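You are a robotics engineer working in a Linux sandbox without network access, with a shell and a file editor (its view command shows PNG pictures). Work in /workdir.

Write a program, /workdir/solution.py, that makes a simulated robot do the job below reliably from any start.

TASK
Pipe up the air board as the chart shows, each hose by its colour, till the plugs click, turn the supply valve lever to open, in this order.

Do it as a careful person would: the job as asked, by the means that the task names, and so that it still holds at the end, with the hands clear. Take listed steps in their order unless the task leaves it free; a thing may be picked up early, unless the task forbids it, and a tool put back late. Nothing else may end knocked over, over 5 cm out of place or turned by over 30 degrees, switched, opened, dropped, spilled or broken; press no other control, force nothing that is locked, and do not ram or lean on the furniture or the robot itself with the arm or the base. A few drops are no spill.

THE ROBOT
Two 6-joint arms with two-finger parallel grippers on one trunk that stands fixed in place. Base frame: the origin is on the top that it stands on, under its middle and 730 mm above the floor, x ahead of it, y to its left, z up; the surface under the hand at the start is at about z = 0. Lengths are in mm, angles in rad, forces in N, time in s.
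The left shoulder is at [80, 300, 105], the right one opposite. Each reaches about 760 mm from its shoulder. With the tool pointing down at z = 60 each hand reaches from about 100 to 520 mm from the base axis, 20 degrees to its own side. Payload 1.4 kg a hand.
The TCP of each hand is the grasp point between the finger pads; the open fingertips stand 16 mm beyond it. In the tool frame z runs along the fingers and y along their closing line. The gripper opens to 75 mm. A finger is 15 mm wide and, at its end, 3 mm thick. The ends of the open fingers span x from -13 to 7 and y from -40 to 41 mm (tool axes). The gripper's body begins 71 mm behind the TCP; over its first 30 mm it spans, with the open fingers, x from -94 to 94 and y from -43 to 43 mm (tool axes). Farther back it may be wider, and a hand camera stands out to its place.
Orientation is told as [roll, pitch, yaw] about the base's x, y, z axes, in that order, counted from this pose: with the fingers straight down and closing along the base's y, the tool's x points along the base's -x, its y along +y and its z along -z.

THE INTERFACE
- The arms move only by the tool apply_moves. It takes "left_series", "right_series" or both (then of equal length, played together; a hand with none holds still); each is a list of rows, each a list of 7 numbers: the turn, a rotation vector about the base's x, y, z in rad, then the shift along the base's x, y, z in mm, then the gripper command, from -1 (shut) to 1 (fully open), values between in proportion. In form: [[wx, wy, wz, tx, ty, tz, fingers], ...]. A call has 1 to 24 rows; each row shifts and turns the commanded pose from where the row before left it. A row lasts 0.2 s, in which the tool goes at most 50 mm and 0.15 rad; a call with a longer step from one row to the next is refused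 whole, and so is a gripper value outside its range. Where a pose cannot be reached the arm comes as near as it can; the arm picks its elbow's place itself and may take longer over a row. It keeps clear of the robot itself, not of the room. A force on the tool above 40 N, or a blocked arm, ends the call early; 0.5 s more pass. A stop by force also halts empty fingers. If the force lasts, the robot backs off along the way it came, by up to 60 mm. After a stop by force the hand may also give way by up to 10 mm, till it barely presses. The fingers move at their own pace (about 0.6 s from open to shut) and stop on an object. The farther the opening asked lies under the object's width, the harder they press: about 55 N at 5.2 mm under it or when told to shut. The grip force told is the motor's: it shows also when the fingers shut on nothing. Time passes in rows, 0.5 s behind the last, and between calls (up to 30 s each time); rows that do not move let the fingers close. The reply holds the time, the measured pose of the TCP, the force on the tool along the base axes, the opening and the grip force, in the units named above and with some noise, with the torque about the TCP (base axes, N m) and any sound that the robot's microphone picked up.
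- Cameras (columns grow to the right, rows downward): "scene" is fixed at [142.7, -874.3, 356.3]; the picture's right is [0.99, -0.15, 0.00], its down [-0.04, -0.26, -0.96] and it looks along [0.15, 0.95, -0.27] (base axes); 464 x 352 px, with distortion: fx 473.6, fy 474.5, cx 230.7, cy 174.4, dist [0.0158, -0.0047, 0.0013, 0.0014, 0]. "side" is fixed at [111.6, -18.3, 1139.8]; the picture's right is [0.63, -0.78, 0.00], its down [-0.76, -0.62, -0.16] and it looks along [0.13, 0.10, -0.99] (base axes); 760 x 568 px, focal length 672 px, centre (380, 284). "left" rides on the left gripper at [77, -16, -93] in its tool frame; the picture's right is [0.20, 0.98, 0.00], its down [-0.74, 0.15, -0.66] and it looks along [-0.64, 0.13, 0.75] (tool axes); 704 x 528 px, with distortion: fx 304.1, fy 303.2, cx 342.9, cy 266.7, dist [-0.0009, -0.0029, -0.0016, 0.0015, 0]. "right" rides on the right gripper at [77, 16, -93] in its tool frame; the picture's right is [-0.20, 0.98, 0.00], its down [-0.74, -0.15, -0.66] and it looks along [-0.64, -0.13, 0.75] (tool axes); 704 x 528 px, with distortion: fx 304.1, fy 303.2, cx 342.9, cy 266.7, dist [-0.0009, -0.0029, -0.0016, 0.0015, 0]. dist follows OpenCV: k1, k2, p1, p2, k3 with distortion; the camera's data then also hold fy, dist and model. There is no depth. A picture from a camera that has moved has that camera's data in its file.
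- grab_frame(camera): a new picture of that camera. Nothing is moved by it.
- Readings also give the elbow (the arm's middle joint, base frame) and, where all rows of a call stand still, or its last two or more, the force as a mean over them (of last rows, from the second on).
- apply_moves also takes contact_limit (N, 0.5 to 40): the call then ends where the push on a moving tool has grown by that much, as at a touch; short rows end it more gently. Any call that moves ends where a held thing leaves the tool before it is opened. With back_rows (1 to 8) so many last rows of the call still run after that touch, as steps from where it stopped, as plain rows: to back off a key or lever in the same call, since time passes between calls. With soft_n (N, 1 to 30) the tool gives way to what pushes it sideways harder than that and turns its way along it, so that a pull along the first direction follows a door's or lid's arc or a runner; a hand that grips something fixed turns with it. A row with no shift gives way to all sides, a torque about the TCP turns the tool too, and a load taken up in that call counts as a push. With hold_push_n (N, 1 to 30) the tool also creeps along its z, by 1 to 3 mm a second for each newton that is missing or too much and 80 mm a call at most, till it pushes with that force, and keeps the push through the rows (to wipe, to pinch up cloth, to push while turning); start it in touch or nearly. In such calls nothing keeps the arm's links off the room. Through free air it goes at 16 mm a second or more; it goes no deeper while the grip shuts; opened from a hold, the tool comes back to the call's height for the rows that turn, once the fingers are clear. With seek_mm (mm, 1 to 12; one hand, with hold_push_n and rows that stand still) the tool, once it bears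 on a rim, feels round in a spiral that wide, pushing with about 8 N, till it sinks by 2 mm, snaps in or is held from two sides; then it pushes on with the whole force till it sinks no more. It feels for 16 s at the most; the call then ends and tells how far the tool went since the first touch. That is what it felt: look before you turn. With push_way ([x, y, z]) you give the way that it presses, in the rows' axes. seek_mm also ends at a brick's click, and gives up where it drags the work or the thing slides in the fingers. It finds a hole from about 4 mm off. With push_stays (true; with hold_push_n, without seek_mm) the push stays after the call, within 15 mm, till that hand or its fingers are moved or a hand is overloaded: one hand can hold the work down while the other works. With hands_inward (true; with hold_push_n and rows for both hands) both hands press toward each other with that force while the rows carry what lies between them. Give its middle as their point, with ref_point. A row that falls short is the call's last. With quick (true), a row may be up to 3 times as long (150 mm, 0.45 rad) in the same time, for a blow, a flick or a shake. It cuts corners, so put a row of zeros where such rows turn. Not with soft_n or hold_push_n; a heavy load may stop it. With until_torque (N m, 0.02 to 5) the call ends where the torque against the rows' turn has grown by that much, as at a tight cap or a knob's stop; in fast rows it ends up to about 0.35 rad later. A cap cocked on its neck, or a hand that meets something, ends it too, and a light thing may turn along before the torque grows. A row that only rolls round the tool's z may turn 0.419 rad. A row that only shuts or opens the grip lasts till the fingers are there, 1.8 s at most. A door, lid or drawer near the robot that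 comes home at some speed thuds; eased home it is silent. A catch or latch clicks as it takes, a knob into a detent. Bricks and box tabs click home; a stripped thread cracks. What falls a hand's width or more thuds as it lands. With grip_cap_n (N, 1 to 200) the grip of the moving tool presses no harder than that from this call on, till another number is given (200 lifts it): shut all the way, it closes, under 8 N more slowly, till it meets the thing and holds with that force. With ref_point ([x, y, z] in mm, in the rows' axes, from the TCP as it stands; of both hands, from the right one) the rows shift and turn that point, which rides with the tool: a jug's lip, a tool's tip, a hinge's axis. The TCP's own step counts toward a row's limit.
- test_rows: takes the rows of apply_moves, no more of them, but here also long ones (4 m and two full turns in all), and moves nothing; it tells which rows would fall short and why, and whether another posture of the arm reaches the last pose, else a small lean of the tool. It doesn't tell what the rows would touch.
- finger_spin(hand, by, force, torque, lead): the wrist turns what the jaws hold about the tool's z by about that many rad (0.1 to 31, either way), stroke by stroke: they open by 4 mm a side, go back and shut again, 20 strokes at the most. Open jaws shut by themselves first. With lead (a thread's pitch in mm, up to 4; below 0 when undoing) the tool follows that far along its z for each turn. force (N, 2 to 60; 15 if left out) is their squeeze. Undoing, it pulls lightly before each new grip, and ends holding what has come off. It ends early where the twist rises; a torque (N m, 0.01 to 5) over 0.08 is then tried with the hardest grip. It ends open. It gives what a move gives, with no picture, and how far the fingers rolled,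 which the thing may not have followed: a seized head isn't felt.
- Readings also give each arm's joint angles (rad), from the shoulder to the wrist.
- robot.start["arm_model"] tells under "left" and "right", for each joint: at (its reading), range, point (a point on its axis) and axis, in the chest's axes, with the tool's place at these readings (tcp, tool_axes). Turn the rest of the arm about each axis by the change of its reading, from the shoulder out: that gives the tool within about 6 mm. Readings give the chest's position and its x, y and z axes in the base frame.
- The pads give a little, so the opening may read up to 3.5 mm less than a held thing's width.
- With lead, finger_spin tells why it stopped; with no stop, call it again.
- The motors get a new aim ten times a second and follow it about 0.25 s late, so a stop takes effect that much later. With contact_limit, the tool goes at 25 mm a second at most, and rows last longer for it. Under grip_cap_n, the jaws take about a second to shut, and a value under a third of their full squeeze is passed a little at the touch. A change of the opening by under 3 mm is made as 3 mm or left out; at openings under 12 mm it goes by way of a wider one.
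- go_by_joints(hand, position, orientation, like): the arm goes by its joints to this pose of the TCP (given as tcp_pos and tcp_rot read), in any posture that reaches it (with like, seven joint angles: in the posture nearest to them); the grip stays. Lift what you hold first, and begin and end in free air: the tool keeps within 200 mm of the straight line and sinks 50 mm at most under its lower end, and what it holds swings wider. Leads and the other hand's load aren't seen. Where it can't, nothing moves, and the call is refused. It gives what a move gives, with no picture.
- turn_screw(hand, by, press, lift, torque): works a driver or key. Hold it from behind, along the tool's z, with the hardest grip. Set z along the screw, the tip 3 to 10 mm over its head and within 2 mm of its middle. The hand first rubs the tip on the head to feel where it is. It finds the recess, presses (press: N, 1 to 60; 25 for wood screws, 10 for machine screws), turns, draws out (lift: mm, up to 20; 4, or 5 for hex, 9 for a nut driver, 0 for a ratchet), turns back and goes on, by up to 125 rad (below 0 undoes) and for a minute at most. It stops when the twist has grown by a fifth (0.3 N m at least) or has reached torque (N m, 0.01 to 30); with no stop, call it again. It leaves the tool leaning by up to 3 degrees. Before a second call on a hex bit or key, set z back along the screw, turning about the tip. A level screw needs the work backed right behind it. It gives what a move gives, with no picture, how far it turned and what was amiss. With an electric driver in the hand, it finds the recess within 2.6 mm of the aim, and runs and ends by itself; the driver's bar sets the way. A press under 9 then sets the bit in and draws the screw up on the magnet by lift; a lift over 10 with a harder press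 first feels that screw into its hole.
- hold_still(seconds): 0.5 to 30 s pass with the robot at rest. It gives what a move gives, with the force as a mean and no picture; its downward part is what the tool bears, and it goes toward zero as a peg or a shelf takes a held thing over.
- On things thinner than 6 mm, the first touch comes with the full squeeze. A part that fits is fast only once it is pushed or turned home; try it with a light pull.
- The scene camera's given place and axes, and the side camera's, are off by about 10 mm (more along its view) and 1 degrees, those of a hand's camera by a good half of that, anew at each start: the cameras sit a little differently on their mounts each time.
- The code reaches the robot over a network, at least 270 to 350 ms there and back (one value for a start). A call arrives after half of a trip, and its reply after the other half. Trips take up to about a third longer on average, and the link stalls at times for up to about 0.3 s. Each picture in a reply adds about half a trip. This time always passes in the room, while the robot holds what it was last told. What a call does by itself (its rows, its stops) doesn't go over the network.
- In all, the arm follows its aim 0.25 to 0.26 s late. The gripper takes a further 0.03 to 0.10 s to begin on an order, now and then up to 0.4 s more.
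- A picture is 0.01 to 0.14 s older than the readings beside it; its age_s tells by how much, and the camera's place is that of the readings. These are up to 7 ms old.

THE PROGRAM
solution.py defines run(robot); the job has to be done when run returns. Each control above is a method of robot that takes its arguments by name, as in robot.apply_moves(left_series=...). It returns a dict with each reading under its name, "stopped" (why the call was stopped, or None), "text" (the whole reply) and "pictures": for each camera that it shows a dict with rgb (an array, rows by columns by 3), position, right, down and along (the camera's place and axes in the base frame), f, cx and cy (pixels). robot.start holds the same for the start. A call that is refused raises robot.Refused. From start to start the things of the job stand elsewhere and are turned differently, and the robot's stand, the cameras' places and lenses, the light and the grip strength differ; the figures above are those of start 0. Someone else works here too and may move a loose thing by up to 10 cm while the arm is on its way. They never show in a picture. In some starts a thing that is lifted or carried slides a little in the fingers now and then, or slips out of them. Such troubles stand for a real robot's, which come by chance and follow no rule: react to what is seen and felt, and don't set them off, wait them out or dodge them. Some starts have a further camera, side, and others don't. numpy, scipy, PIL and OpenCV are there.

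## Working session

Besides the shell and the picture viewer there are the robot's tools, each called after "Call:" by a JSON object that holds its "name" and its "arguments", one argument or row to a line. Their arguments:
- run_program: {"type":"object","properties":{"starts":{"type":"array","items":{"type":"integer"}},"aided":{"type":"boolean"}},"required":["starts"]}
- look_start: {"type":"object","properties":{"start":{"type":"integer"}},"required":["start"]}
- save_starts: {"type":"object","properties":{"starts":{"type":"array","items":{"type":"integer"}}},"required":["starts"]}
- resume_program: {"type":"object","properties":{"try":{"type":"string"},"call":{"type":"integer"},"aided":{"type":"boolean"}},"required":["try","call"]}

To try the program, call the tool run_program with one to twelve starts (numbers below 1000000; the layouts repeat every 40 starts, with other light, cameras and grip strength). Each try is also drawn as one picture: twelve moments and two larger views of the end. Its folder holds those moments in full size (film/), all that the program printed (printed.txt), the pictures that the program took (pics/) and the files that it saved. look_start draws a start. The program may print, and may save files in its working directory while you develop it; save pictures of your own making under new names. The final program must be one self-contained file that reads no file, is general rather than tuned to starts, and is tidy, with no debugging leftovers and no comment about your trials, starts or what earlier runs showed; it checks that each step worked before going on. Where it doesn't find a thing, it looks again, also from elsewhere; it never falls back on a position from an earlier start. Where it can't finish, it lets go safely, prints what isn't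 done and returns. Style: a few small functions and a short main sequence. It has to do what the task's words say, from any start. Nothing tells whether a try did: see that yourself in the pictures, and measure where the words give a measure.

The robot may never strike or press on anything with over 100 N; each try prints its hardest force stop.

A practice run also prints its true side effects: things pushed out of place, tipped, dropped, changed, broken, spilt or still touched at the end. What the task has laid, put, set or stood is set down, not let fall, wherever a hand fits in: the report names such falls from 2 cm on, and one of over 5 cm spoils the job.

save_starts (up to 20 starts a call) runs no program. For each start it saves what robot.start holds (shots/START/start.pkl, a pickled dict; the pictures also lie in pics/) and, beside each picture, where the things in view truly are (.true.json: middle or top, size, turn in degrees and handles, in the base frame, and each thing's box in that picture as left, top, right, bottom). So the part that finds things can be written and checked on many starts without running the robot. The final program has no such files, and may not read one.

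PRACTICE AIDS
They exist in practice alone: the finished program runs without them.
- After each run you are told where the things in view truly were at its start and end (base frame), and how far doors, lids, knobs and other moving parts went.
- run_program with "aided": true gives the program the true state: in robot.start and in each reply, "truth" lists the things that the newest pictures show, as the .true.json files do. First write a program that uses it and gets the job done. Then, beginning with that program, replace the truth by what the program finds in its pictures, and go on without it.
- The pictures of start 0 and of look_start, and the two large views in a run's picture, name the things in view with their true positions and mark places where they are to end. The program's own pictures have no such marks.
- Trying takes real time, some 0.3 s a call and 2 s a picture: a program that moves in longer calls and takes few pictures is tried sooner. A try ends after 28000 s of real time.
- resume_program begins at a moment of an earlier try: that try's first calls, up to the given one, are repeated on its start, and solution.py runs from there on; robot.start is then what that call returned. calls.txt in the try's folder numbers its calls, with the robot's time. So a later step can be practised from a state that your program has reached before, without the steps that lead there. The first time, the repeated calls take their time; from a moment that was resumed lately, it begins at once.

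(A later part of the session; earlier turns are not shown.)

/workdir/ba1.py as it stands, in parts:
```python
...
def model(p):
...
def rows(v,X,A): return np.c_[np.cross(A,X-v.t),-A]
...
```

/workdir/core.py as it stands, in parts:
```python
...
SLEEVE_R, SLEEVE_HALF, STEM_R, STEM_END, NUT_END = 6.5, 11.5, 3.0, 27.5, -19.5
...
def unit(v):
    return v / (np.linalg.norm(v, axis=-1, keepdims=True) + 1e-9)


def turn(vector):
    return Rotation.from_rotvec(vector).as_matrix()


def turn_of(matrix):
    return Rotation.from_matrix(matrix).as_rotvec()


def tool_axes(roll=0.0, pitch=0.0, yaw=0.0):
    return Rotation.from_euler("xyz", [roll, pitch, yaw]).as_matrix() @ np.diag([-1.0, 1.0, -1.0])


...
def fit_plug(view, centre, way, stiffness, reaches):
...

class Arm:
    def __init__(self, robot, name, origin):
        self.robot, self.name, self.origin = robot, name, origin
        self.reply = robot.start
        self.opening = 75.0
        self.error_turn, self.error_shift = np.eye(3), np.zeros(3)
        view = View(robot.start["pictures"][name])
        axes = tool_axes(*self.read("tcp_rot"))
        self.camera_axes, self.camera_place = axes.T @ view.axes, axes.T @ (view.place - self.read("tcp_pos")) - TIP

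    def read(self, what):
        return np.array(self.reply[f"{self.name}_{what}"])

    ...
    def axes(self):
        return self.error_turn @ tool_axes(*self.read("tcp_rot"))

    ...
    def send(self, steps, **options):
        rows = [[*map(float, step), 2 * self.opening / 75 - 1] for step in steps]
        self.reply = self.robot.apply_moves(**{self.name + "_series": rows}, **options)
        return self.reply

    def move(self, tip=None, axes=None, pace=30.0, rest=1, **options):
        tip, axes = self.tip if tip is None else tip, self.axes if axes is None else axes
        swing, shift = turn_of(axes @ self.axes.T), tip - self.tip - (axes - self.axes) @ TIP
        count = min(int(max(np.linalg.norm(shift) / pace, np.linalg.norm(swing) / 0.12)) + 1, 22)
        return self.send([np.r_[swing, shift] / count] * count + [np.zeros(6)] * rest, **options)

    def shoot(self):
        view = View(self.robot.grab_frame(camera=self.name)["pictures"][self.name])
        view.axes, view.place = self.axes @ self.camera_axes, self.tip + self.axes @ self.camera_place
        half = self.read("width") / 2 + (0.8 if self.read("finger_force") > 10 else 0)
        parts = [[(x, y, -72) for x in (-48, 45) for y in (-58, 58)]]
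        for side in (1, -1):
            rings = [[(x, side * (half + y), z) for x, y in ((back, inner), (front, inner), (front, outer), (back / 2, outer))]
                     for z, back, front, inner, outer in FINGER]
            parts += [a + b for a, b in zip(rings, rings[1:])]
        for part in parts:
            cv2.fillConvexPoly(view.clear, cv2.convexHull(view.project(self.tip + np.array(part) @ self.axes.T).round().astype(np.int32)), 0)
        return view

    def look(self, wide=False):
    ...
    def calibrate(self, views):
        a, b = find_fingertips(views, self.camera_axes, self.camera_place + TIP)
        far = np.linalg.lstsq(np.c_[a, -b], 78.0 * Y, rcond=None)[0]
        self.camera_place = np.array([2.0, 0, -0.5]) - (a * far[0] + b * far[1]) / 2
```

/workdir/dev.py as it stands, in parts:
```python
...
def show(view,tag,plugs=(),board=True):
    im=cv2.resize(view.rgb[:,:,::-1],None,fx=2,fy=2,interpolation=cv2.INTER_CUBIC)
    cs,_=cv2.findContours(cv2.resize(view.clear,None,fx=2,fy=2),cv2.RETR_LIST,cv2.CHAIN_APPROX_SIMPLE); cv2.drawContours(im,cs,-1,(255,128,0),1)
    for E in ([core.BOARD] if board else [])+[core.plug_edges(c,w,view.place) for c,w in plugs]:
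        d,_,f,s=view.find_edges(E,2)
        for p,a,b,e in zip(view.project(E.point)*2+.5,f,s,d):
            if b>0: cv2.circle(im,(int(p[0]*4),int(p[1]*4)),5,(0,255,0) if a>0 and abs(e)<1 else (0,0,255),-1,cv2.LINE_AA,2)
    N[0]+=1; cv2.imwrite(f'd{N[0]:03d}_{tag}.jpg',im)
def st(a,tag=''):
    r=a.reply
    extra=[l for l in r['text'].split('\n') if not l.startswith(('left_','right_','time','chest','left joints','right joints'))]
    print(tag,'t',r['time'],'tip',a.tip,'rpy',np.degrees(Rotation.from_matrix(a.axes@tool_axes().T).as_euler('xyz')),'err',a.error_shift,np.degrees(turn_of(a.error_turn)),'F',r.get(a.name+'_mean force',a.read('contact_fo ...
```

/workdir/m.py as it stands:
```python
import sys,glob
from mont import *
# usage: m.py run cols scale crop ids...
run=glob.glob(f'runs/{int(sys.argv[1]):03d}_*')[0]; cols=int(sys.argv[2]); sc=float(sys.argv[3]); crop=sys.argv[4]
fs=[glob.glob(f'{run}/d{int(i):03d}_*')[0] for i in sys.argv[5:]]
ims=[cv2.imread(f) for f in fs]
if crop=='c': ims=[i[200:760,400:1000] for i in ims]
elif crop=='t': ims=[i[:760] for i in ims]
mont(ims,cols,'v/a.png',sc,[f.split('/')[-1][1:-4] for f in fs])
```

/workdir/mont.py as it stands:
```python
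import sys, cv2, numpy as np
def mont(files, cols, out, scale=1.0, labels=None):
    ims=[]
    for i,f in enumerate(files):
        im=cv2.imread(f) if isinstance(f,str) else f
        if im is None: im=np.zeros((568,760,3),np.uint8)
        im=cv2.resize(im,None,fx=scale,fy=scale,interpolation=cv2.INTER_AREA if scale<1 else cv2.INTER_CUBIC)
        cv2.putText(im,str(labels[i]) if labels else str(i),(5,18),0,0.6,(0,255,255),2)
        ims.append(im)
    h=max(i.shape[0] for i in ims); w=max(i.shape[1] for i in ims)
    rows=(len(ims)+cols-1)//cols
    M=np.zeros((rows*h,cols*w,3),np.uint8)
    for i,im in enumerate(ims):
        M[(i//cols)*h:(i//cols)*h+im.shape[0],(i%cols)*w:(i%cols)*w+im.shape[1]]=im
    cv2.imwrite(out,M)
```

```bash
cd /workdir && python - <<'E'
s=open('core.py').read()
s=s.replace("""        parts = [[(x, y, -72) for x in (-48, 45) for y in (-58, 58)]]
""","""        parts = [[(x, y, z) for x, z in ((-40, -72), (4, -72), (14, -92)) for y in (-58, 58)]]
""")
s=s.replace('''class Arm:
    def __init__(self, robot, name, origin):
        self.robot, self.name, self.origin = robot, name, origin
''','''class Chain:
    def __init__(self, model, chest):
        used = [i for i, (low, high) in enumerate(model["range"]) if high > low]
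        self.used, self.at, self.range = used, np.array(model["at"])[used], np.array(model["range"])[used]
        self.points, self.hinges = np.array(model["point"])[used] + chest, unit(np.array(model["axis"])[used])
        self.tcp, self.axes = np.array(model["tcp"]) + chest, Rotation.from_matrix(np.array(model["tool_axes"]).T).as_matrix()

    def pose(self, angles):
        swing, shift, points, hinges = np.eye(3), np.zeros(3), [], []
        for point, hinge, own in zip(self.points, self.hinges, turn(self.hinges * (angles - self.at)[:, None])):
            points.append(swing @ point + shift)
            hinges.append(swing @ hinge)
            swing, shift = swing @ own, shift + swing @ (point - own @ point)
        tcp = swing @ self.tcp + shift
        return tcp, swing @ self.axes, np.c_[hinges, np.cross(hinges, tcp - points)].T

    def solve(self, tcp, axes):
        angles, scale = self.at, np.repeat([200.0, 1.0], 3)
        for _ in range(30):
            at, own, slope = self.pose(angles)
            error = np.r_[turn_of(axes @ own.T), tcp - at] * scale
            if np.abs(error).max() < 0.2:
                return angles
            slope = slope * scale[:, None]
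            step = np.linalg.solve(slope.T @ slope + 100 * np.eye(6), slope.T @ error)
            angles = angles + step * min(1, 0.5 / np.abs(step).max())
        return None

    def margin(self, tcp, axes):
        angles = self.solve(tcp, axes)
        return -1.0 if angles is None else min((angles - self.range[:, 0]).min(), (self.range[:, 1] - angles).min())


class Arm:
    def __init__(self, robot, name, origin):
        self.robot, self.name, self.origin = robot, name, origin
        self.chain = Chain(robot.start["arm_model"][name], np.array(robot.start["chest position"]))
''')
open('core.py','w').write(s)
E
cat > t_k.py <<'E'
from dev import *
import time
s=pickle.load(open('shots/0/start.pkl','rb'))
ch={n:Chain(s['arm_model'][n],np.array(s['chest position'])) for n in ('left','right')}
L=pickle.load(open('runs/004_start0/log.pkl','rb'))
for h,r,f in L[:12]:
    c=ch[h]; q=np.array(r[h+'_joint angles'])[c.used]
    t,a,J=c.pose(q)
    print(h,t-r[h+'_tcp_pos'],np.degrees(turn_of(a@tool_axes(*r[h+'_tcp_rot']).T)), c.solve(np.array(r[h+'_tcp_pos']),tool_axes(*r[h+'_tcp_rot']))-q)
t=time.time()
c=ch['left']
for z in (22,60,110):
  print('z',z,' least forward pitch that has 0.08 margin; columns x=200..400')
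  for y in range(-300,560,60):
    row=[]
    for x in (150,200,250,300,350,400):
        ok=[p for p in np.arange(0.4,-0.91,-0.1) if c.margin(np.array([x,y,z],float),tool_axes(0,p,0))>0.08]
        row.append('%5.1f..%4.1f'%(ok[0],ok[-1]) if ok else '     -     ')
    print(y,'\t',*row)
print(time.time()-t)
E
python t_k.py
```

```text
left [-0.11  0.13 -0.29] [ 0.02  0.03 -0.01] [ 0. -0. -0.  0. -0.  0.]
left [-0.4   0.06 -0.2 ] [ 0.01  0.14 -0.12] [-0. -0. -0. -0. -0.  0.]
left [-0.39  0.54 -0.2 ] [ 0.01  0.14 -0.06] [ 0. -0. -0. -0. -0.  0.]
left [-0.29  0.44 -0.2 ] [ 0.01  0.14 -0.06] [ 0. -0.  0. -0. -0.  0.]
left [-0.29  0.44 -0.2 ] [ 0.01  0.14 -0.06] [ 0. -0.  0. -0. -0.  0.]
left [-0.29  0.34 -0.2 ] [ 0.01  0.14 -0.06] [ 0. -0.  0. -0. -0.  0.]
left [ 0.02 -0.   -0.27] [0.03 0.04 0.  ] [-0. -0. -0.  0. -0. -0.]
left [ 0.16 -0.05  0.38] [ 0.02 -0.07 -0.06] [-0.  0.  0.  0. -0.  0.]
left [0.21 0.   0.21] [ 0.05 -0.08  0.  ] [-0. -0.  0.  0. -0.  0.]
left [-0.1   0.16  0.03] [-0.01 -0.05 -0.05] [ 0.  0. -0.  0. -0.  0.]
left [-0.62 -0.49  0.15] [-0.1   0.01 -0.08] [-0.  0. -0.  0.  0. -0.]
left [0.56 0.08 0.59] [ 0.01 -0.11  0.05] [ 0. -0.  0. -0. -0.  0.]
z 22  least forward pitch that has 0.08 margin; columns x=200..400
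-300 	      -           -           -           -           -           -     
-240 	      -           -           -           -           -           -     
-180 	   0.0..-0.9  -0.2..-0.9  -0.3..-0.9  -0.5..-0.9  -0.6..-0.9  -0.8..-0.9
-120 	   0.4..-0.9   0.3..-0.9   0.1..-0.9  -0.1..-0.9  -0.2..-0.9  -0.4..-0.9
-60 	   0.4..-0.9   0.4..-0.9   0.3..-0.9   0.2..-0.9   0.0..-0.9  -0.2..-0.9
0 	   0.4..-0.9   0.4..-0.9   0.4..-0.9   0.3..-0.9   0.2..-0.9   0.0..-0.9
60 	   0.4..-0.9   0.4..-0.9   0.4..-0.9   0.4..-0.9   0.3..-0.9   0.1..-0.9
120 	   0.4..-0.9   0.4..-0.9   0.4..-0.9   0.4..-0.9   0.3..-0.9   0.2..-0.9
180 	   0.4..-0.9   0.4..-0.9   0.4..-0.9   0.4..-0.9   0.4..-0.9   0.2..-0.9
240 	   0.4..-0.9   0.4..-0.9   0.4..-0.9   0.4..-0.9   0.4..-0.9   0.3..-0.9
300 	   0.4..-0.6   0.4..-0.8   0.4..-0.8   0.4..-0.9   0.4..-0.9   0.3..-0.9
360 	   0.4..-0.9   0.4..-0.9   0.4..-0.9   0.4..-0.9   0.4..-0.9   0.3..-0.9
420 	   0.4..-0.9   0.4..-0.9   0.4..-0.9   0.4..-0.9   0.4..-0.9   0.2..-0.9
480 	   0.4..-0.9   0.4..-0.9   0.4..-0.9   0.4..-0.9   0.3..-0.9   0.2..-0.9
540 	   0.4..-0.9   0.4..-0.9   0.4..-0.9   0.4..-0.9   0.3..-0.9   0.1..-0.9
z 60  least forward pitch that has 0.08 margin; columns x=200..400
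-300 	      -           -           -           -           -           -     
-240 	      -           -           -           -           -           -     
-180 	  -0.4..-0.9  -0.4..-0.9  -0.5..-0.9  -0.6..-0.9  -0.7..-0.9  -0.9..-0.9
-120 	   0.3..-0.9   0.1..-0.9  -0.1..-0.9  -0.2..-0.9  -0.4..-0.9  -0.5..-0.9
-60 	   0.4..-0.9   0.4..-0.9   0.2..-0.9   0.0..-0.9  -0.1..-0.9  -0.3..-0.9
0 	   0.4..-0.9   0.4..-0.9   0.3..-0.9   0.2..-0.9   0.1..-0.9  -0.1..-0.9
60 	   0.4..-0.9   0.4..-0.9   0.4..-0.9   0.3..-0.9   0.2..-0.9   0.0..-0.9
120 	   0.4..-0.9   0.4..-0.9   0.4..-0.9   0.3..-0.9   0.2..-0.9   0.1..-0.9
180 	   0.4..-0.9   0.4..-0.9   0.4..-0.9   0.4..-0.9   0.3..-0.9   0.1..-0.9
240 	   0.4..-0.8   0.4..-0.9   0.4..-0.9   0.4..-0.9   0.3..-0.9   0.2..-0.9
300 	   0.4..-0.6   0.4..-0.8   0.4..-0.9   0.4..-0.9   0.3..-0.9   0.2..-0.9
360 	   0.4..-0.8   0.4..-0.9   0.4..-0.9   0.4..-0.9   0.3..-0.9   0.2..-0.9
420 	   0.4..-0.9   0.4..-0.9   0.4..-0.9   0.4..-0.9   0.3..-0.9   0.1..-0.9
480 	   0.4..-0.9   0.4..-0.9   0.4..-0.9   0.3..-0.9   0.2..-0.9   0.1..-0.9
540 	   0.4..-0.9   0.4..-0.9   0.4..-0.9   0.3..-0.9   0.2..-0.9   0.0..-0.9
z 110  least forward pitch that has 0.08 margin; columns x=200..400
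-300 	      -           -           -           -           -           -     
-240 	      -           -           -           -           -           -     
-180 	      -       -0.9..-0.9  -0.8..-0.9  -0.8..-0.9  -0.9..-0.9      -     
-120 	  -0.2..-0.9  -0.3..-0.9  -0.3..-0.9  -0.4..-0.9  -0.5..-0.9  -0.7..-0.9
-60 	   0.2..-0.9   0.1..-0.9  -0.1..-0.9  -0.2..-0.9  -0.3..-0.9  -0.4..-0.9
0 	   0.4..-0.9   0.2..-0.9   0.1..-0.9   0.0..-0.9  -0.1..-0.9  -0.2..-0.9
60 	   0.4..-0.9   0.3..-0.9   0.2..-0.9   0.1..-0.9   0.0..-0.9  -0.1..-0.9
120 	   0.4..-0.9   0.3..-0.9   0.2..-0.9   0.1..-0.9   0.1..-0.9   0.0..-0.9
180 	   0.3..-0.9   0.3..-0.9   0.2..-0.9   0.2..-0.9   0.1..-0.9   0.0..-0.9
240 	   0.2..-0.7   0.3..-0.9   0.2..-0.9   0.2..-0.9   0.1..-0.9   0.0..-0.9
300 	   0.1..-0.8   0.2..-0.9   0.2..-0.9   0.2..-0.9   0.1..-0.9   0.0..-0.9
360 	   0.2..-0.7   0.3..-0.9   0.2..-0.9   0.2..-0.9   0.1..-0.9   0.0..-0.9
420 	   0.3..-0.9   0.3..-0.9   0.2..-0.9   0.2..-0.9   0.1..-0.9   0.0..-0.9
480 	   0.4..-0.9   0.3..-0.9   0.2..-0.9   0.1..-0.9   0.1..-0.9   0.0..-0.9
540 	   0.4..-0.9   0.3..-0.9   0.2..-0.9   0.1..-0.9   0.0..-0.9  -0.1..-0.9
7.244261980056763
```

```bash
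cd /workdir && cat > solution.py <<'E'
import sys; sys.path.insert(0,'/workdir')
from dev import *
K=np.array([80,80,80,10,10,10.])*1000
def run(robot):
    org=np.array([428,130,0.])
    a=Arm(robot,'left',org)
    vs=[]
    for p in ([-160,200,110],[-150,120,100]):
        a.move(np.array(p,float),tool_axes(0,-0.1,0)); vs.append(a.shoot())
    a.calibrate(vs); print(a.camera_place)
    v=a.look(True); st(a,'wide'); show(v,'wide')
    way=np.array([np.cos(.105),np.sin(.105),0]); c=np.array([374,265,6.5])-org-4*way
    R=tool_axes(0,-0.3,.105)
    a.opening=32
    a.move(c+[0,0,45],R); v=a.look(); st(a,'above')
    S=np.diag([.01,.01,4,1000,1000,10])
    c,way,q=fit_plug(v,c,way,S,(6,4,3,2,2)); print(c,way,q); show(v,'above',[(c,way)])
    a.move(c+[0,0,12],R,pace=15); v=a.look(); st(a,'near')
    c,way,q=fit_plug(v,c,way,S,(6,4,3,2,2)); print(c,way,q); show(v,'near',[(c,way)])
    a.move(c+[0,0,-5],R,pace=6); v=a.look(); st(a,'down'); show(v,'down',[(c,way)])
    a.opening=0; a.send([np.zeros(6)]*3); v=a.look(); st(a,'shut')
    c,way,q=fit_plug(v,c,way,S,(6,4,3,2,2)); print(c,way,q); show(v,'shut',[(c,way)])
    hc,hw=a.axes.T@(c-a.tip),a.axes.T@way; print('in hand',hc,hw)
    def inhand(tag):
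        v=a.look(); st(a,tag)
        T=np.kron(np.eye(2),a.axes); S=T@np.diag([.1,1,.1,10,30,30])@T.T
        c,way,q=fit_plug(v,a.tip+a.axes@hc,a.axes@hw,S,(5,3,2,2)); print('    hand',a.axes.T@(c-a.tip),a.axes.T@way,round(q,2),'stem tip',c+way*STEM_END,'way',way,v.score); show(v,tag,[(c,way)])
        return c,way
    a.move(a.tip+[-10,0,45]); inhand('lift')
    port=np.array([0,250,45.])
    def servo(goal,tol=0.8):
        for k in range(8):
            c,way=inhand('pre'); e=goal-(c+way*STEM_END)
            if np.abs(e[1:]).max()<tol and abs(e[0])<2 and k: break
            sw=np.cross(way,X) if k<2 else np.zeros(3); R=turn(sw)@a.axes
            a.move(goal-R@(hc+hw*STEM_END),R,pace=15)
    servo(port-6*X)
    a.send([[0,0,0,4,0,0]]*4+[np.zeros(6)]); inhand('in')
    ang=lambda: a.read('joint angles')[a.chain.used]
    q0=ang(); t0,R0,J=a.chain.pose(q0); qc=q0.copy(); rows=[]
    print('J',J)
    for k in range(10):
        dq=J.T@np.r_[0,0,0,3,0,0]/K
        t1,R1,_=a.chain.pose(qc); qc=qc+dq; t2,R2,_=a.chain.pose(qc)
        row=np.r_[turn_of(R2@R1.T),t2-t1]; rows.append(row)
        r=a.send([row/2]*2+[np.zeros(6)]*2); inhand('push'); print('   q-q0',1000*(ang()-q0),'qc-q',1000*(qc-ang()),'tau',J.T@np.r_[1000*a.read('torque'),a.read('mean force')]/1000)
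        if 'click' in r['text'] or r['stopped']: print(r['text']); break
    a.send([-r for r in rows[::-1]]+[np.zeros(6)]); inhand('relax')
    a.send([[0,0,0,-4,0,0]]*4+[np.zeros(6)]); inhand('pull')
    a.send([[0,0,0,4,0,0]]*3+[np.zeros(6)]); inhand('relax')
    a.opening=25; a.send([np.zeros(6)]*3); inhand('open')
    a.move(a.tip+[-20,0,40]); v=a.look(); show(v,'after')
E
```

```text
(no output)
```

Call:
{"name": "run_program", "arguments": {
  "starts": [0],
  "aided": true
}}

```text
start 0: the program ran to its end; ended at 69 s after 57 calls; force stops 0; side effects: none; picture: runs/007_start0/film.png
truly, at the start (base frame, mm): yellow air hose middle [176.0, 254.0, 5.0]; yellow hose plug middle [288.0, 287.0, 7.0], turned -98.0 degrees; yellow hose plug middle [263.0, 182.0, 7.0], turned -103.0 degrees; white air hose middle [279.0, 204.0, 4.0]; white hose plug middle [374.0, 265.0, 7.0], turned -84.0 degrees; white hose plug middle [385.0, 166.0, 7.0], turned -83.0 degrees; green air hose middle [267.0, 16.0, 4.0]; green hose plug middle [361.0, 76.0, 7.0], turned -85.0 degrees; green hose plug middle [373.0, -24.0, 7.0], turned -84.0 degrees; blue air hose middle [186.0, 4.0, 8.0]; blue hose plug middle [294.0, -2.0, 7.0], turned -120.0 degrees; blue hose plug middle [258.0, -82.0, 7.0], turned -115.0 degrees; red air hose middle [244.0, -99.0, 4.0]; red hose plug middle [356.0, -116.0, 7.0], turned -125.0 degrees; red hose plug middle [299.0, -198.0, 7.0], turned -125.0 degrees; supply valve lever middle [516.0, 83.0, 81.0], turned to 0.0 degrees (shut 0.0, open 90.0)
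truly, at the end (base frame, mm): yellow air hose middle [175.0, 253.0, 5.0]; yellow hose plug middle [288.0, 287.0, 7.0], turned -98.0 degrees; yellow hose plug middle [259.0, 176.0, 7.0], turned -105.0 degrees; white air hose middle [275.0, 204.0, 4.0]; white hose plug middle [365.0, 270.0, 7.0], turned -81.0 degrees; white hose plug middle [385.0, 166.0, 7.0], turned -84.0 degrees; green air hose middle [267.0, 16.0, 4.0]; green hose plug middle [361.0, 76.0, 7.0], turned -85.0 degrees; green hose plug middle [373.0, -24.0, 7.0], turned -84.0 degrees; blue air hose middle [186.0, 4.0, 8.0]; blue hose plug middle [294.0, -2.0, 7.0], turned -120.0 degrees; blue hose plug middle [258.0, -82.0, 7.0], turned -115.0 degrees; red air hose middle [244.0, -99.0, 4.0]; red hose plug middle [356.0, -116.0, 7.0], turned -125.0 degrees; red hose plug middle [299.0, -198.0, 7.0], turned -125.0 degrees; supply valve lever middle [516.0, 83.0, 81.0], turned to 0.0 degrees (shut 0.0, open 90.0)
truly, parts that move: supply valve lever turns from 0 (shut) to 90 (open) degrees: 0 at the start, 0 to 0 on the way, 0 at the end
[ 0.16  1.47 -5.93] [-0.96  0.09  0.28] 0.06 stem tip [  6.72 250.03  55.6 ] way [ 1.   -0.01 -0.03] (np.float64(77.1), np.float64(142.0))
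   q-q0 [  0.   7. -16.  33.   6.   3.] qc-q [  21.39  -18.59  -60.71 -531.88  -84.02  -10.87] tau [-1.82  1.47  6.83  5.32  0.84  0.14]
time: 55.2
left_tcp_pos: [407.1, 381.6, 60.8]
left_tcp_rot: [0.021, -0.246, -0.086]
left_contact_force: [2.9, 0.5, -0.2]
left_mean force: [-21.98, -0.1, -1.26]
left_torque: [0.01, 0.07, 0.06]
left_width: 0.0
left_finger_force: 39.2
left_joint angles: [-0.22, 0.281, 0.0, 1.745, 0.874, 1.517, -0.297]
left_elbow: [151.0, 320.1, 359.0]
right_tcp_pos: [398.6, -295.4, 125.4]
right_tcp_rot: [0.007, 0.028, 0.007]
right_contact_force: [2.3, -0.6, 0.5]
right_mean force: [-0.32, -0.42, 0.1]
right_torque: [0.0, 0.0, 0.0]
right_width: 75.1
right_finger_force: 0.1
right_joint angles: [0.01, 0.464, 0.0, 1.255, 1.452, 1.564, 0.003]
right_elbow: [198.0, -299.0, 341.0]
left joints allow a turn about the tool's z of: [1.745, -2.443]
chest position: [0.0, 0.1, 105.1]
chest axes: [[1.0, 0.0, 0.0], [0.0, 1.0, 0.0], [0.0, 0.0, 1.0]]
stops so far: 1
stopped in row 4 (left hand): the arm was blocked (hand on something outside); the commanded pose is now the measured one
relax t 58.4 tip [-74.54 246.74   1.3 ] rpy [-3.16 -0.76 -1.89] err [ 1.66 -1.63  3.99] [-1.3  -1.   -0.12] F [10.5 -2.2 21.5] w 0.0 39.1 ['stops so far: 1']
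    hand [ 0.4   1.77 -6.27] [-0.96  0.02  0.29] 0.14 stem tip [-48.51 248.21  -0.08] way [ 0.96 -0.02 -0.27] (np.float64(54.09999999999999), np.float64(111.7))
pull t 61.0 tip [-75.17 246.83   1.12] rpy [-2.76 -3.85 -1.65] err [ 1.66 -1.63  3.99] [-1.3  -1.   -0.12] F [10.8 -2.6 22.6] w 0.0 39.1 ['stops so far: 1']
    hand [-0.06  1.74 -6.66] [-0.96  0.08  0.25] 0.38 stem tip [-48.51 249.9    2.43] way [ 0.98  0.04 -0.19] (np.float64(23.3), np.float64(68.8))
relax t 63.3 tip [-73.37 246.51   0.8 ] rpy [-3.21 -2.6  -1.78] err [ 3.21 -1.82  3.69] [-1.25 -1.36 -0.33] F [ 5.6 -2.9 22.4] w 0.0 39.0 ['stops so far: 1']
    hand [ 1.04  1.42 -5.24] [-0.97  0.04  0.26] 0.24 stem tip [-47.74 248.17  -0.04] way [ 0.98 -0.   -0.22] (np.float64(44.800000000000004), np.float64(90.5))
open t 65.7 tip [-73.9  234.34   2.05] rpy [-6.03 -2.19 -1.5 ] err [ 3.21 -1.82  3.69] [-1.25 -1.36 -0.33] F [6.82, -4.95, 22.19] w 24.5 0.1 ['stops so far: 1']
    hand [ 0.5   1.75 -5.99] [-0.96 -0.07  0.25] 0.37 stem tip [-47.86 233.47   2.05] way [ 0.97 -0.12 -0.21] (np.float64(21.700000000000003), np.float64(64.4))
```

```bash
cd /workdir && head -70 runs/007_start0/printed.txt | cut -c1-230 | grep -v '^right_\|^left_'; python m.py 7 3 0.4 t 1 2 3 4 5 6
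```

```text
[  69.31  -13.54 -108.1 ]
wide t 4.3 tip [-156.31  119.63  101.88] rpy [-1.59 -5.83 -0.53] err [-2.93  0.26  0.39] [-0.78  0.36 -0.38] F [0.  0.8 0.4] w 75.1 0.0 
above t 8.3 tip [-56.59 132.2   50.73] rpy [  0.19 -17.43   5.19] err [-3.06 -0.96 -0.85] [-0.74  0.43 -0.94] F [-0.3  0.   1.3] w 32.3 0.0 
[-57.21 135.01   6.55] [0.99 0.11 0.01] 0.9485294117647058
near t 10.6 tip [-55.83 135.06  20.9 ] rpy [  0.24 -17.23   5.78] err [-2.94 -1.05 -0.76] [-0.7   0.41 -0.96] F [0.2 0.1 1.6] w 32.3 0.1 
[-57.3  134.94   6.65] [0.99 0.11 0.01] 0.9509803921568627
down t 13.3 tip [-56.84 134.95   1.24] rpy [  0.14 -17.18   6.11] err [-2.81 -0.99 -0.71] [-0.79  0.32 -1.  ] F [-0.5  0.2  3.8] w 32.3 0.1 
shut t 15.8 tip [-55.73 133.62   0.95] rpy [ -0.36 -17.51   6.2 ] err [-2.78 -0.98 -0.92] [-0.76  0.22 -0.9 ] F [0.76, -0.58, 3.52] w 11.9 55.0 
[-57.81 135.     6.61] [0.99 0.15 0.01] 0.47633136094674555
in hand [ 0.12  1.56 -5.98] [-0.96  0.05  0.29]
lift t 17.9 tip [-70.76 135.62  35.97] rpy [ -0.15 -16.4    6.2 ] err [-3.06 -0.6  -1.13] [-0.74  0.42 -0.89] F [ 0.1  0.6 -2. ] w 0.0 39.0 ['stopped in row 3 (left hand): the held thing left the tool; the commanded pose is now th
    hand [-0.39  1.52 -5.81] [-0.96  0.07  0.28] 0.24 stem tip [-45.11 141.84  41.82] way [0.98 0.18 0.01] (np.float64(132.89999999999998), np.float64(133.8))
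pre t 17.9 tip [-70.76 135.58  36.01] rpy [ -0.14 -16.38   6.21] err [-3.06 -0.63 -1.08] [-0.74  0.44 -0.87] F [ 0.1  0.6 -2. ] w 0.0 39.0 ['stopped in row 3 (left hand): the held thing left the tool; the commanded pose is now the
    hand [ 0.77  1.74 -5.82] [-0.96  0.07  0.26] 0.28 stem tip [-46.28 142.05  42.09] way [0.98 0.18 0.03] (np.float64(132.2), np.float64(133.8))
pre t 22.2 tip [-31.02 247.84  41.89] rpy [  0.14 -15.53  -3.91] err [-2.18 -1.34 -0.68] [-1.03 -0.05 -0.69] F [-3.3 -1.  -0.2] w 0.0 39.1 
    hand [ 0.53  1.77 -6.19] [-0.96  0.09  0.26] 0.26 stem tip [ -5.58 250.46  47.82] way [1.   0.03 0.  ] (np.float64(138.79999999999998), np.float64(141.39999999999998))
pre t 24.1 tip [-31.23 250.08  40.64] rpy [  0.22 -15.41  -5.13] err [-1.97 -1.45 -0.83] [-1.12 -0.02 -0.74] F [-1.9 -1.7  0.3] w 0.0 38.9 
    hand [ 0.45  1.3  -6.34] [-0.95  0.13  0.29] 0.51 stem tip [ -5.76 252.6   45.75] way [ 1.    0.04 -0.03] (np.float64(138.5), np.float64(141.1))
pre t 26.0 tip [-31.25 250.15  40.65] rpy [  0.23 -15.42  -5.12] err [-1.99 -1.37 -0.92] [-1.06 -0.03 -0.71] F [-0.6 -1.2 -0.3] w 0.0 39.1 
    hand [ 0.8   1.85 -5.93] [-0.96  0.02  0.26] 0.32 stem tip [ -5.99 250.34  46.27] way [ 1.   -0.07  0.  ] (np.float64(136.5), np.float64(141.1))
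pre t 28.1 tip [-31.34 250.17  40.69] rpy [  0.23 -15.34  -5.11] err [-2.07 -1.35 -0.78] [-1.05  0.04 -0.7 ] F [ 0.5 -0.4  0.4] w 0.0 39.0 
    hand [ 1.01  1.62 -6.22] [-0.96 -0.01  0.27] 0.33 stem tip [ -6.44 249.22  46.16] way [ 0.99 -0.1  -0.01] (np.float64(138.5), np.float64(141.1))
pre t 30.0 tip [-31.48 250.14  40.5 ] rpy [  0.23 -15.41  -5.08] err [-2.22 -0.98 -0.87] [-1.05 -0.02 -0.67] F [ 0.7 -0.1  0.8] w 0.0 39.6 
    hand [ 0.79  1.59 -5.82] [-0.96  0.02  0.27] 0.33 stem tip [ -6.2  250.11  45.83] way [ 1.   -0.07 -0.  ] (np.float64(137.5), np.float64(141.1))
pre t 32.1 tip [-34.   249.43  37.25] rpy [ -0.01 -14.97  -5.13] err [-2.23 -0.66 -0.99] [-1.18  0.03 -0.63] F [2.1 0.5 0.8] w 0.0 39.0 
    hand [ 0.63  1.45 -5.25] [-0.96  0.04  0.26] 0.23 stem tip [ -8.37 249.69  42.05] way [ 1.   -0.05 -0.  ] (np.float64(138.6), np.float64(141.5))
pre t 34.0 tip [-33.99 249.43  37.23] rpy [ -0.04 -14.96  -5.15] err [-2.22 -0.26 -1.01] [-1.2   0.04 -0.66] F [-0.9 -0.7 -0.5] w 0.0 38.8 
    hand [ 0.55  1.65 -5.79] [-0.96  0.01  0.27] 0.2 stem tip [ -8.46 249.    42.28] way [ 1.   -0.08 -0.01] (np.float64(137.89999999999998), np.float64(141.5))
in t 38.0 tip [-15.82 252.3   43.56] rpy [  0.24 -15.59  -5.39] err [-2.92  0.72 -0.63] [-1.04  0.03 -0.46] F [-3.6  0.3 -1.7] w 0.0 38.8 
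    hand [ 0.89  1.53 -5.6 ] [-0.96  0.07  0.28] 0.17 stem tip [  9.46 253.39  48.36] way [ 1.   -0.02 -0.01] (np.float64(134.2), np.float64(139.9))
J [[   0.     -0.22   -0.22   -0.22    0.94   -0.27]
 [   0.      0.98    0.98    0.98    0.21    0.  ]
 [  -1.      0.      0.      0.      0.26    0.96]
 [  81.48  -44.16 -292.24 -237.56  -37.15   -3.75]
 [-350.67   -9.87  -65.32  -53.1   162.59  -43.79]
 [   0.   -340.   -268.62  -22.67    2.91   -0.99]]
push t 40.4 tip [ -9.51 252.66  45.03] rpy [  0.3  -16.62  -5.38] err [-3.3   0.9  -1.14] [-1.03  0.09 -0.36] F [-5.94, 0.05, -1.21] w 0.0 39.1 
    hand [ 1.19  1.06 -5.25] [-0.95 -0.02  0.3 ] 0.36 stem tip [ 15.28 250.95  49.34] way [ 0.99 -0.11 -0.01] (np.float64(136.0), np.float64(141.4))
   q-q0 [  0.   5. -12. -12.  -5.   2.] qc-q [  3.06  -6.66   1.04 -59.27  -6.15  -3.12] tau [-0.47  0.63  2.01  1.39  0.15  0.01]
push t 42.8 tip [ -9.52 252.66  45.1 ] rpy [  0.32 -16.61  -5.39] err [-3.95  0.8  -0.99] [-1.04  0.28 -0.32] F [-9.09, -0.22, -1.86] w 0.0 39.7 
    hand [ 1.    1.16 -4.76] [-0.96  0.03  0.28] 0.33 stem tip [ 15.74 252.4   49.61] way [ 1.   -0.06  0.01] (np.float64(135.4), np.float64(141.4))
   q-q0 [  0.   5. -12. -14.  -5.   0.] qc-q [   6.11   -8.31   -9.92 -128.54  -17.29   -2.25] tau [-0.69  1.    3.13  2.18  0.33  0.07]
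push t 45.2 tip [ -9.5  252.68  45.14] rpy [  0.27 -16.47  -5.39] err [-4.64  1.12 -1.35] [-1.08  0.42 -0.34] F [-12.57, -0.17, -1.79] w 0.0 38.7 
    hand [ 0.93  1.49 -5.22] [-0.96  0.02  0.28] 0.3 stem tip [ 15.7  252.3   49.86] way [ 1.   -0.08 -0.  ] (np.float64(134.3), np.float64(141.4))
   q-q0 [  2.   7. -16. -14.  -7.   0.] qc-q [   7.17  -11.97  -16.88 -199.8   -26.44   -3.37] tau [-0.95  1.17  4.17  3.04  0.44  0.04]
push t 47.5 tip [ -9.48 252.68  45.13] rpy [  0.26 -16.45  -5.39] err [-5.58  1.12 -1.78] [-1.07  0.67 -0.34] F [-11.21, 0.94, -0.29] w 0.0 39.3 
    hand [ 0.65  1.36 -5.86] [-0.97 -0.01  0.26] 0.26 stem tip [ 15.71 251.41  51.3 ] way [ 0.99 -0.1   0.03] (np.float64(134.6), np.float64(141.4))
   q-q0 [  2.   7. -17. -15.  -7.   0.] qc-q [  10.22  -13.62  -26.84 -270.07  -37.58   -4.5 ] tau [-1.25  0.62  3.33  2.66  0.55  0.02]
push t 49.9 tip [ -9.47 252.7   45.14] rpy [  0.26 -16.44  -5.38] err [-6.23  1.14 -1.68] [-1.1   0.91 -0.35] F [-14.39, 0.13, -0.03] w 0.0 39.0 
    hand [ 0.9   1.53 -5.46] [-0.96  0.07  0.28] 0.21 stem tip [ 15.76 253.71  50.29] way [ 1.   -0.03  0.01] (np.float64(133.2), np.float64(141.4))
   q-q0 [  2.   7. -17. -19.  -7.   0.] qc-q [  13.28  -15.28  -37.79 -337.34  -48.73   -5.62] tau [-1.21  0.68  4.24  3.44  0.59  0.03]
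push t 52.3 tip [ -9.48 252.67  45.12] rpy [  0.3  -16.43  -5.3 ] err [-7.16  1.2  -2.11] [-1.05  0.98 -0.26] F [-16.76, 0.7, 0.21] w 0.0 39.1 
    hand [ 0.68  1.68 -5.39] [-0.96  0.04  0.27] 0.21 stem tip [ 15.96 253.03  50.55] way [ 1.   -0.05  0.02] (np.float64(134.3), np.float64(141.4))
   q-q0 [  2.   7. -17. -21.  -7.   2.] qc-q [  16.33  -16.94  -48.75 -406.61  -59.87   -8.75] tau [-1.6   0.73  4.86  4.01  0.75  0.02]
push t 55.2 tip [-19.29 248.72  50.83] rpy [  0.2  -14.37  -5.77] err [-2.3  -2.88  5.54] [-1.   -0.19 -1.09] F [-21.98, -0.1, -1.26] w 0.0 39.2 ['stops so far: 1', 'stopped in row 4 (left hand): the arm was blocked (hand on somet
    hand [ 0.16  1.47 -5.93] [-0.96  0.09  0.28] 0.06 stem tip [  6.72 250.03  55.6 ] way [ 1.   -0.01 -0.03] (np.float64(77.1), np.float64(142.0))
   q-q0 [  0.   7. -16.  33.   6.   3.] qc-q [  21.39  -18.59  -60.71 -531.88  -84.02  -10.87] tau [-1.82  1.47  6.83  5.32  0.84  0.14]
time: 55.2
```

View /workdir/v/a.png

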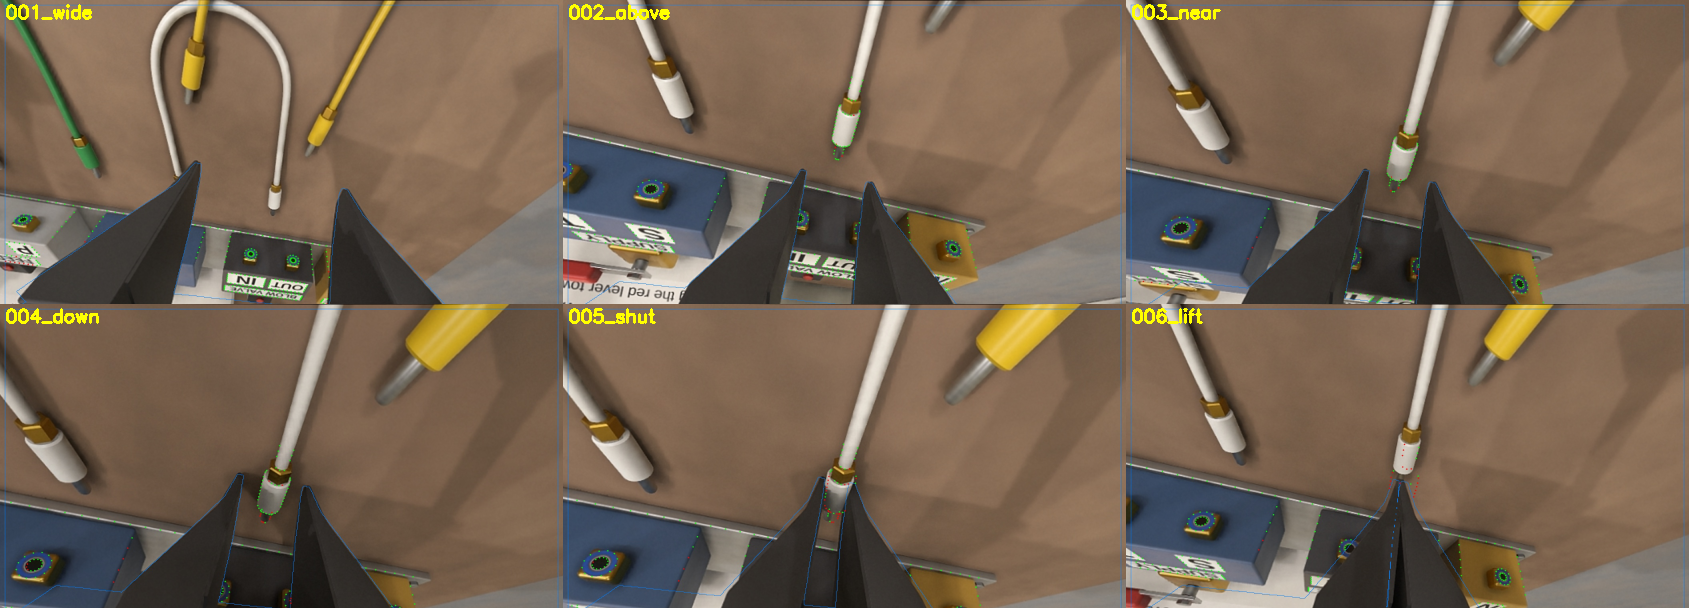

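```bash
cd /workdir && cat > solution.py <<'E'
import sys; sys.path.insert(0,'/workdir')
from dev import *
K=np.array([80,80,80,10,10,10.])*1000
org=np.array([428,130,0.])
def true_plug(robot,colour,near):
    T=robot.grab_frame(camera='side')['truth']
    T=T['things'] if isinstance(T,dict) else T
    P=[t for t in T if t['name']==colour+' hose plug']
    t=min(P,key=lambda t:np.linalg.norm(np.array(t['centre'])-org-near)); print(t)
    y=np.radians(t['yaw']+90); way=np.array([np.cos(y),np.sin(y),0]); c=np.array(t['centre'])-org-4*way; c[2]-=.5
    return c,way
def run(robot):
    a=Arm(robot,'left',org)
    vs=[]
    for p in ([-160,200,110],[-150,120,100]):
        a.move(np.array(p,float),tool_axes(0,-0.1,0)); vs.append(a.shoot())
    a.calibrate(vs); print(a.camera_place)
    v=a.look(True); st(a,'wide'); show(v,'wide')
    c,way=true_plug(robot,'white',np.array([-54,135,7]))
    S=np.diag([.01,.01,4,1000,1000,10])
    for attempt in range(3):
        R=tool_axes(0,-0.3,np.arctan2(way[1],way[0]))
        a.opening=32
        a.move(c+[0,0,45],R); v=a.look(); st(a,'above')
        c,way,q=fit_plug(v,c,way,S,(6,4,3,2,2)); print(c,way,q); show(v,'above',[(c,way)])
        a.move(c+[0,0,12],R,pace=15); v=a.look(); st(a,'near')
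        c,way,q=fit_plug(v,c,way,S,(6,4,3,2,2)); print(c,way,q); show(v,'near',[(c,way)])
        a.move(c+[1,0,-6.5],R,pace=6); v=a.look(); st(a,'down'); show(v,'down',[(c,way)])
        a.opening=0; a.send([np.zeros(6)]*3); v=a.look(); st(a,'shut')
        hc,hw=a.axes.T@(c-a.tip)*[1,0,1],unit(a.axes.T@way*[1,0,1]); print('in hand',hc,hw)
        a.move(a.tip+[-10,0,45],pace=15); st(a,'lift')
        if a.read('width')>8: break
        c,way=true_plug(robot,'white',c)
    def inhand(tag):
        v=a.look(); st(a,tag)
        T=np.kron(np.eye(2),a.axes); S=T@np.diag([.1,1,.1,100,30,100])@T.T
        c,way,q=fit_plug(v,a.tip+a.axes@hc,a.axes@hw,S,(5,3,2,2)); print('    hand',a.axes.T@(c-a.tip),a.axes.T@way,round(q,2),'stem tip',c+way*STEM_END,'way',way,np.round(v.score)); show(v,tag,[(c,way)])
        return c,way
    port=np.array([0,250,45.])
    def servo(goal,tol=0.8):
        for k in range(8):
            c,way=inhand('pre'); e=goal-(c+way*STEM_END)
            if np.abs(e[1:]).max()<tol and abs(e[0])<2 and k: break
            sw=np.cross(way,X) if k<2 else np.zeros(3); R=turn(sw)@a.axes
            a.move(goal-R@a.axes.T@(c+way*STEM_END-a.tip),R,pace=15)
    servo(port-6*X)
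    a.send([[0,0,0,4,0,0]]*4+[np.zeros(6)]); inhand('in')
    ang=lambda: a.read('joint angles')[a.chain.used]
    q0=ang(); t0,R0,J=a.chain.pose(q0); qc=q0.copy(); rows=[]
    for k in range(12):
        dq=J.T@np.r_[0,0,0,2,0,0]/K
        t1,R1,_=a.chain.pose(qc); qc=qc+dq; t2,R2,_=a.chain.pose(qc)
        row=np.r_[turn_of(R2@R1.T),t2-t1]; rows.append(row)
        r=a.send([row/2]*2+[np.zeros(6)]*2); inhand('push'); print('   q-q0',1000*(ang()-q0),'qc-q',1000*(qc-ang()),'tau',J.T@np.r_[1000*a.read('torque'),a.read('mean force')]/1000)
        if 'click' in r['text'] or r['stopped']: print({k:v for k,v in r.items() if not k.startswith(('left','right','text','truth'))}); break
    if not r['stopped']: a.send([-r for r in rows[::-1]]+[np.zeros(6)]); inhand('relax')
    a.send([[0,0,0,-4,0,0]]*4+[np.zeros(6)]); inhand('pull')
    a.send([[0,0,0,4,0,0]]*3+[np.zeros(6)]); inhand('relax')
    a.opening=25; a.send([np.zeros(6)]*3); inhand('open')
    a.move(a.tip+[-20,0,40]); v=a.look(); show(v,'after')
E
```

```text
(no output)
```

Call:
{"name": "run_program", "arguments": {
  "starts": [0],
  "aided": true
}}

```text
start 0: the program ran to its end; ended at 71 s after 58 calls; force stops 0; side effects: none; picture: runs/008_start0/film.png
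truly, at the start (base frame, mm): yellow air hose middle [176.0, 254.0, 5.0]; yellow hose plug middle [288.0, 287.0, 7.0], turned -98.0 degrees; yellow hose plug middle [263.0, 182.0, 7.0], turned -103.0 degrees; white air hose middle [279.0, 204.0, 4.0]; white hose plug middle [374.0, 265.0, 7.0], turned -84.0 degrees; white hose plug middle [385.0, 166.0, 7.0], turned -83.0 degrees; green air hose middle [267.0, 16.0, 4.0]; green hose plug middle [361.0, 76.0, 7.0], turned -85.0 degrees; green hose plug middle [373.0, -24.0, 7.0], turned -84.0 degrees; blue air hose middle [186.0, 4.0, 8.0]; blue hose plug middle [294.0, -2.0, 7.0], turned -120.0 degrees; blue hose plug middle [258.0, -82.0, 7.0], turned -115.0 degrees; red air hose middle [244.0, -99.0, 4.0]; red hose plug middle [356.0, -116.0, 7.0], turned -125.0 degrees; red hose plug middle [299.0, -198.0, 7.0], turned -125.0 degrees; supply valve lever middle [516.0, 83.0, 81.0], turned to 0.0 degrees (shut 0.0, open 90.0)
truly, at the end (base frame, mm): yellow air hose middle [198.0, 282.0, 6.0]; yellow hose plug middle [290.0, 316.0, 7.0], turned -94.0 degrees; yellow hose plug middle [295.0, 298.0, 7.0], turned -57.0 degrees; white air hose middle [312.0, 306.0, 18.0]; white hose plug middle [415.0, 380.0, 45.0], turned -90.0 degrees; white hose plug middle [397.0, 200.0, 7.0], turned -117.0 degrees; green air hose middle [267.0, 16.0, 4.0]; green hose plug middle [361.0, 76.0, 7.0], turned -85.0 degrees; green hose plug middle [373.0, -24.0, 7.0], turned -84.0 degrees; blue air hose middle [186.0, 4.0, 8.0]; blue hose plug middle [294.0, -2.0, 7.0], turned -120.0 degrees; blue hose plug middle [258.0, -82.0, 7.0], turned -115.0 degrees; red air hose middle [244.0, -99.0, 4.0]; red hose plug middle [356.0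, -116.0, 7.0], turned -125.0 degrees; red hose plug middle [299.0, -198.0, 7.0], turned -125.0 degrees; supply valve lever middle [516.0, 83.0, 81.0], turned to 0.0 degrees (shut 0.0, open 90.0)
truly, parts that move: supply valve lever turns from 0 (shut) to 90 (open) degrees: 0 at the start, 0 to 0 on the way, 0 at the end
 err [-6.32  0.58 -1.71] [-1.18  0.77 -0.33] F [-14.32, -0.22, 0.18] w 11.9 54.9 
    hand [ 0.63 -0.12 -6.25] [-0.95 -0.01  0.3 ] 0.73 stem tip [ 10.1  249.94  45.33] way [ 1.   -0.   -0.03] [132. 154.]
   q-q0 [  9.   9. -11. -34. -12.   2.] qc-q [   5.32  -17.36  -40.83 -298.23  -41.57   -0.73] tau [-1.07  0.74  4.32  3.52  0.54 -0.04]
push t 58.2 tip [-14.73 250.15  40.17] rpy [ -0.73 -16.25   0.48] err [-6.96  0.4  -1.84] [-1.1   0.93 -0.37] F [-17.48, -1.43, -0.34] w 11.9 55.2 
    hand [ 0.74 -0.09 -6.3 ] [-0.96 -0.01  0.3 ] 0.75 stem tip [ 10.29 250.07  45.56] way [ 1.   -0.   -0.02] [132. 154.]
   q-q0 [  9.   9. -13. -35. -12.   0.] qc-q [   7.37  -18.56  -46.23 -344.69  -49.22    1.45] tau [-0.97  1.13  5.53  4.39  0.5   0.07]
push t 61.1 tip [-14.43 250.17  40.2 ] rpy [ -0.72 -16.31   0.51] err [-2.63 -0.13 -1.05] [-1.19  0.   -0.53] F [-17.86, -1.06, -0.11] w 11.9 55.0 ['stops so far: 1', 'stopped in row 4 (left hand): the arm was blocked; the commanded pose is now the measured one']
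    hand [ 0.54 -0.09 -6.14] [-0.95 -0.01  0.3 ] 0.73 stem tip [ 10.82 250.03  45.35] way [ 1.   -0.   -0.02] [130. 153.]
   q-q0 [  6.   9. -11. -21.  -7.   2.] qc-q [  12.42  -19.75  -55.64 -406.15  -61.87   -0.37] tau [-1.11  1.04  5.53  4.43  0.55  0.04]
{'stopped': 'stopped in row 4 (left hand): the arm was blocked; the commanded pose is now the measured one', 'time': 61.1, 'chest position': [0.1, 0.1, 105.1], 'chest axes': [[1.0, -0.0001, -0.0001], [0.0001, 1.0, 0.0], [0.0001, 0.0, 1.0]], 'stops so far': 1, 'stopped in row 4 (left hand)': 'the arm was blocked; the commanded pose is now the measured one', 'pictures': {}}
pull t 63.7 tip [-14.16 250.31  39.27] rpy [ -0.16 -18.62   0.12] err [-2.17 -1.31 -1.27] [-1.08 -0.01 -0.81] F [ 4.4  0.  -0.8] w 11.9 55.4 ['stops so far: 1']
    hand [ 0.76 -0.02 -6.07] [-0.96 -0.01  0.28] 0.82 stem tip [ 10.65 250.18  45.87] way [ 1.   -0.    0.04] [131. 153.]
relax t 66.1 tip [-14.3  250.25  39.64] rpy [ -0.41 -17.68   0.23] err [-2.57 -0.32 -1.02] [-1.15  0.02 -0.65] F [-2.8  0.  -2.3] w 11.9 55.2 ['stops so far: 1']
    hand [ 0.74  0.01 -6.  ] [-0.96 -0.    0.28] 0.77 stem tip [ 10.66 250.24  45.83] way [ 1.   -0.    0.03] [133. 153.]
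open t 68.5 tip [-13.44 250.35  41.98] rpy [ -0.45 -17.61   0.2 ] err [-2.37 -0.28 -0.87] [-1.09 -0.03 -0.6 ] F [-2.27, -0.57, -0.89] w 25.2 0.1 ['stops so far: 1']
    hand [-0.62 -0.45 -4.87] [-0.98 -0.02  0.19] 0.83 stem tip [ 12.99 249.32  50.02] way [ 0.99 -0.02  0.12] [150. 171.]
```

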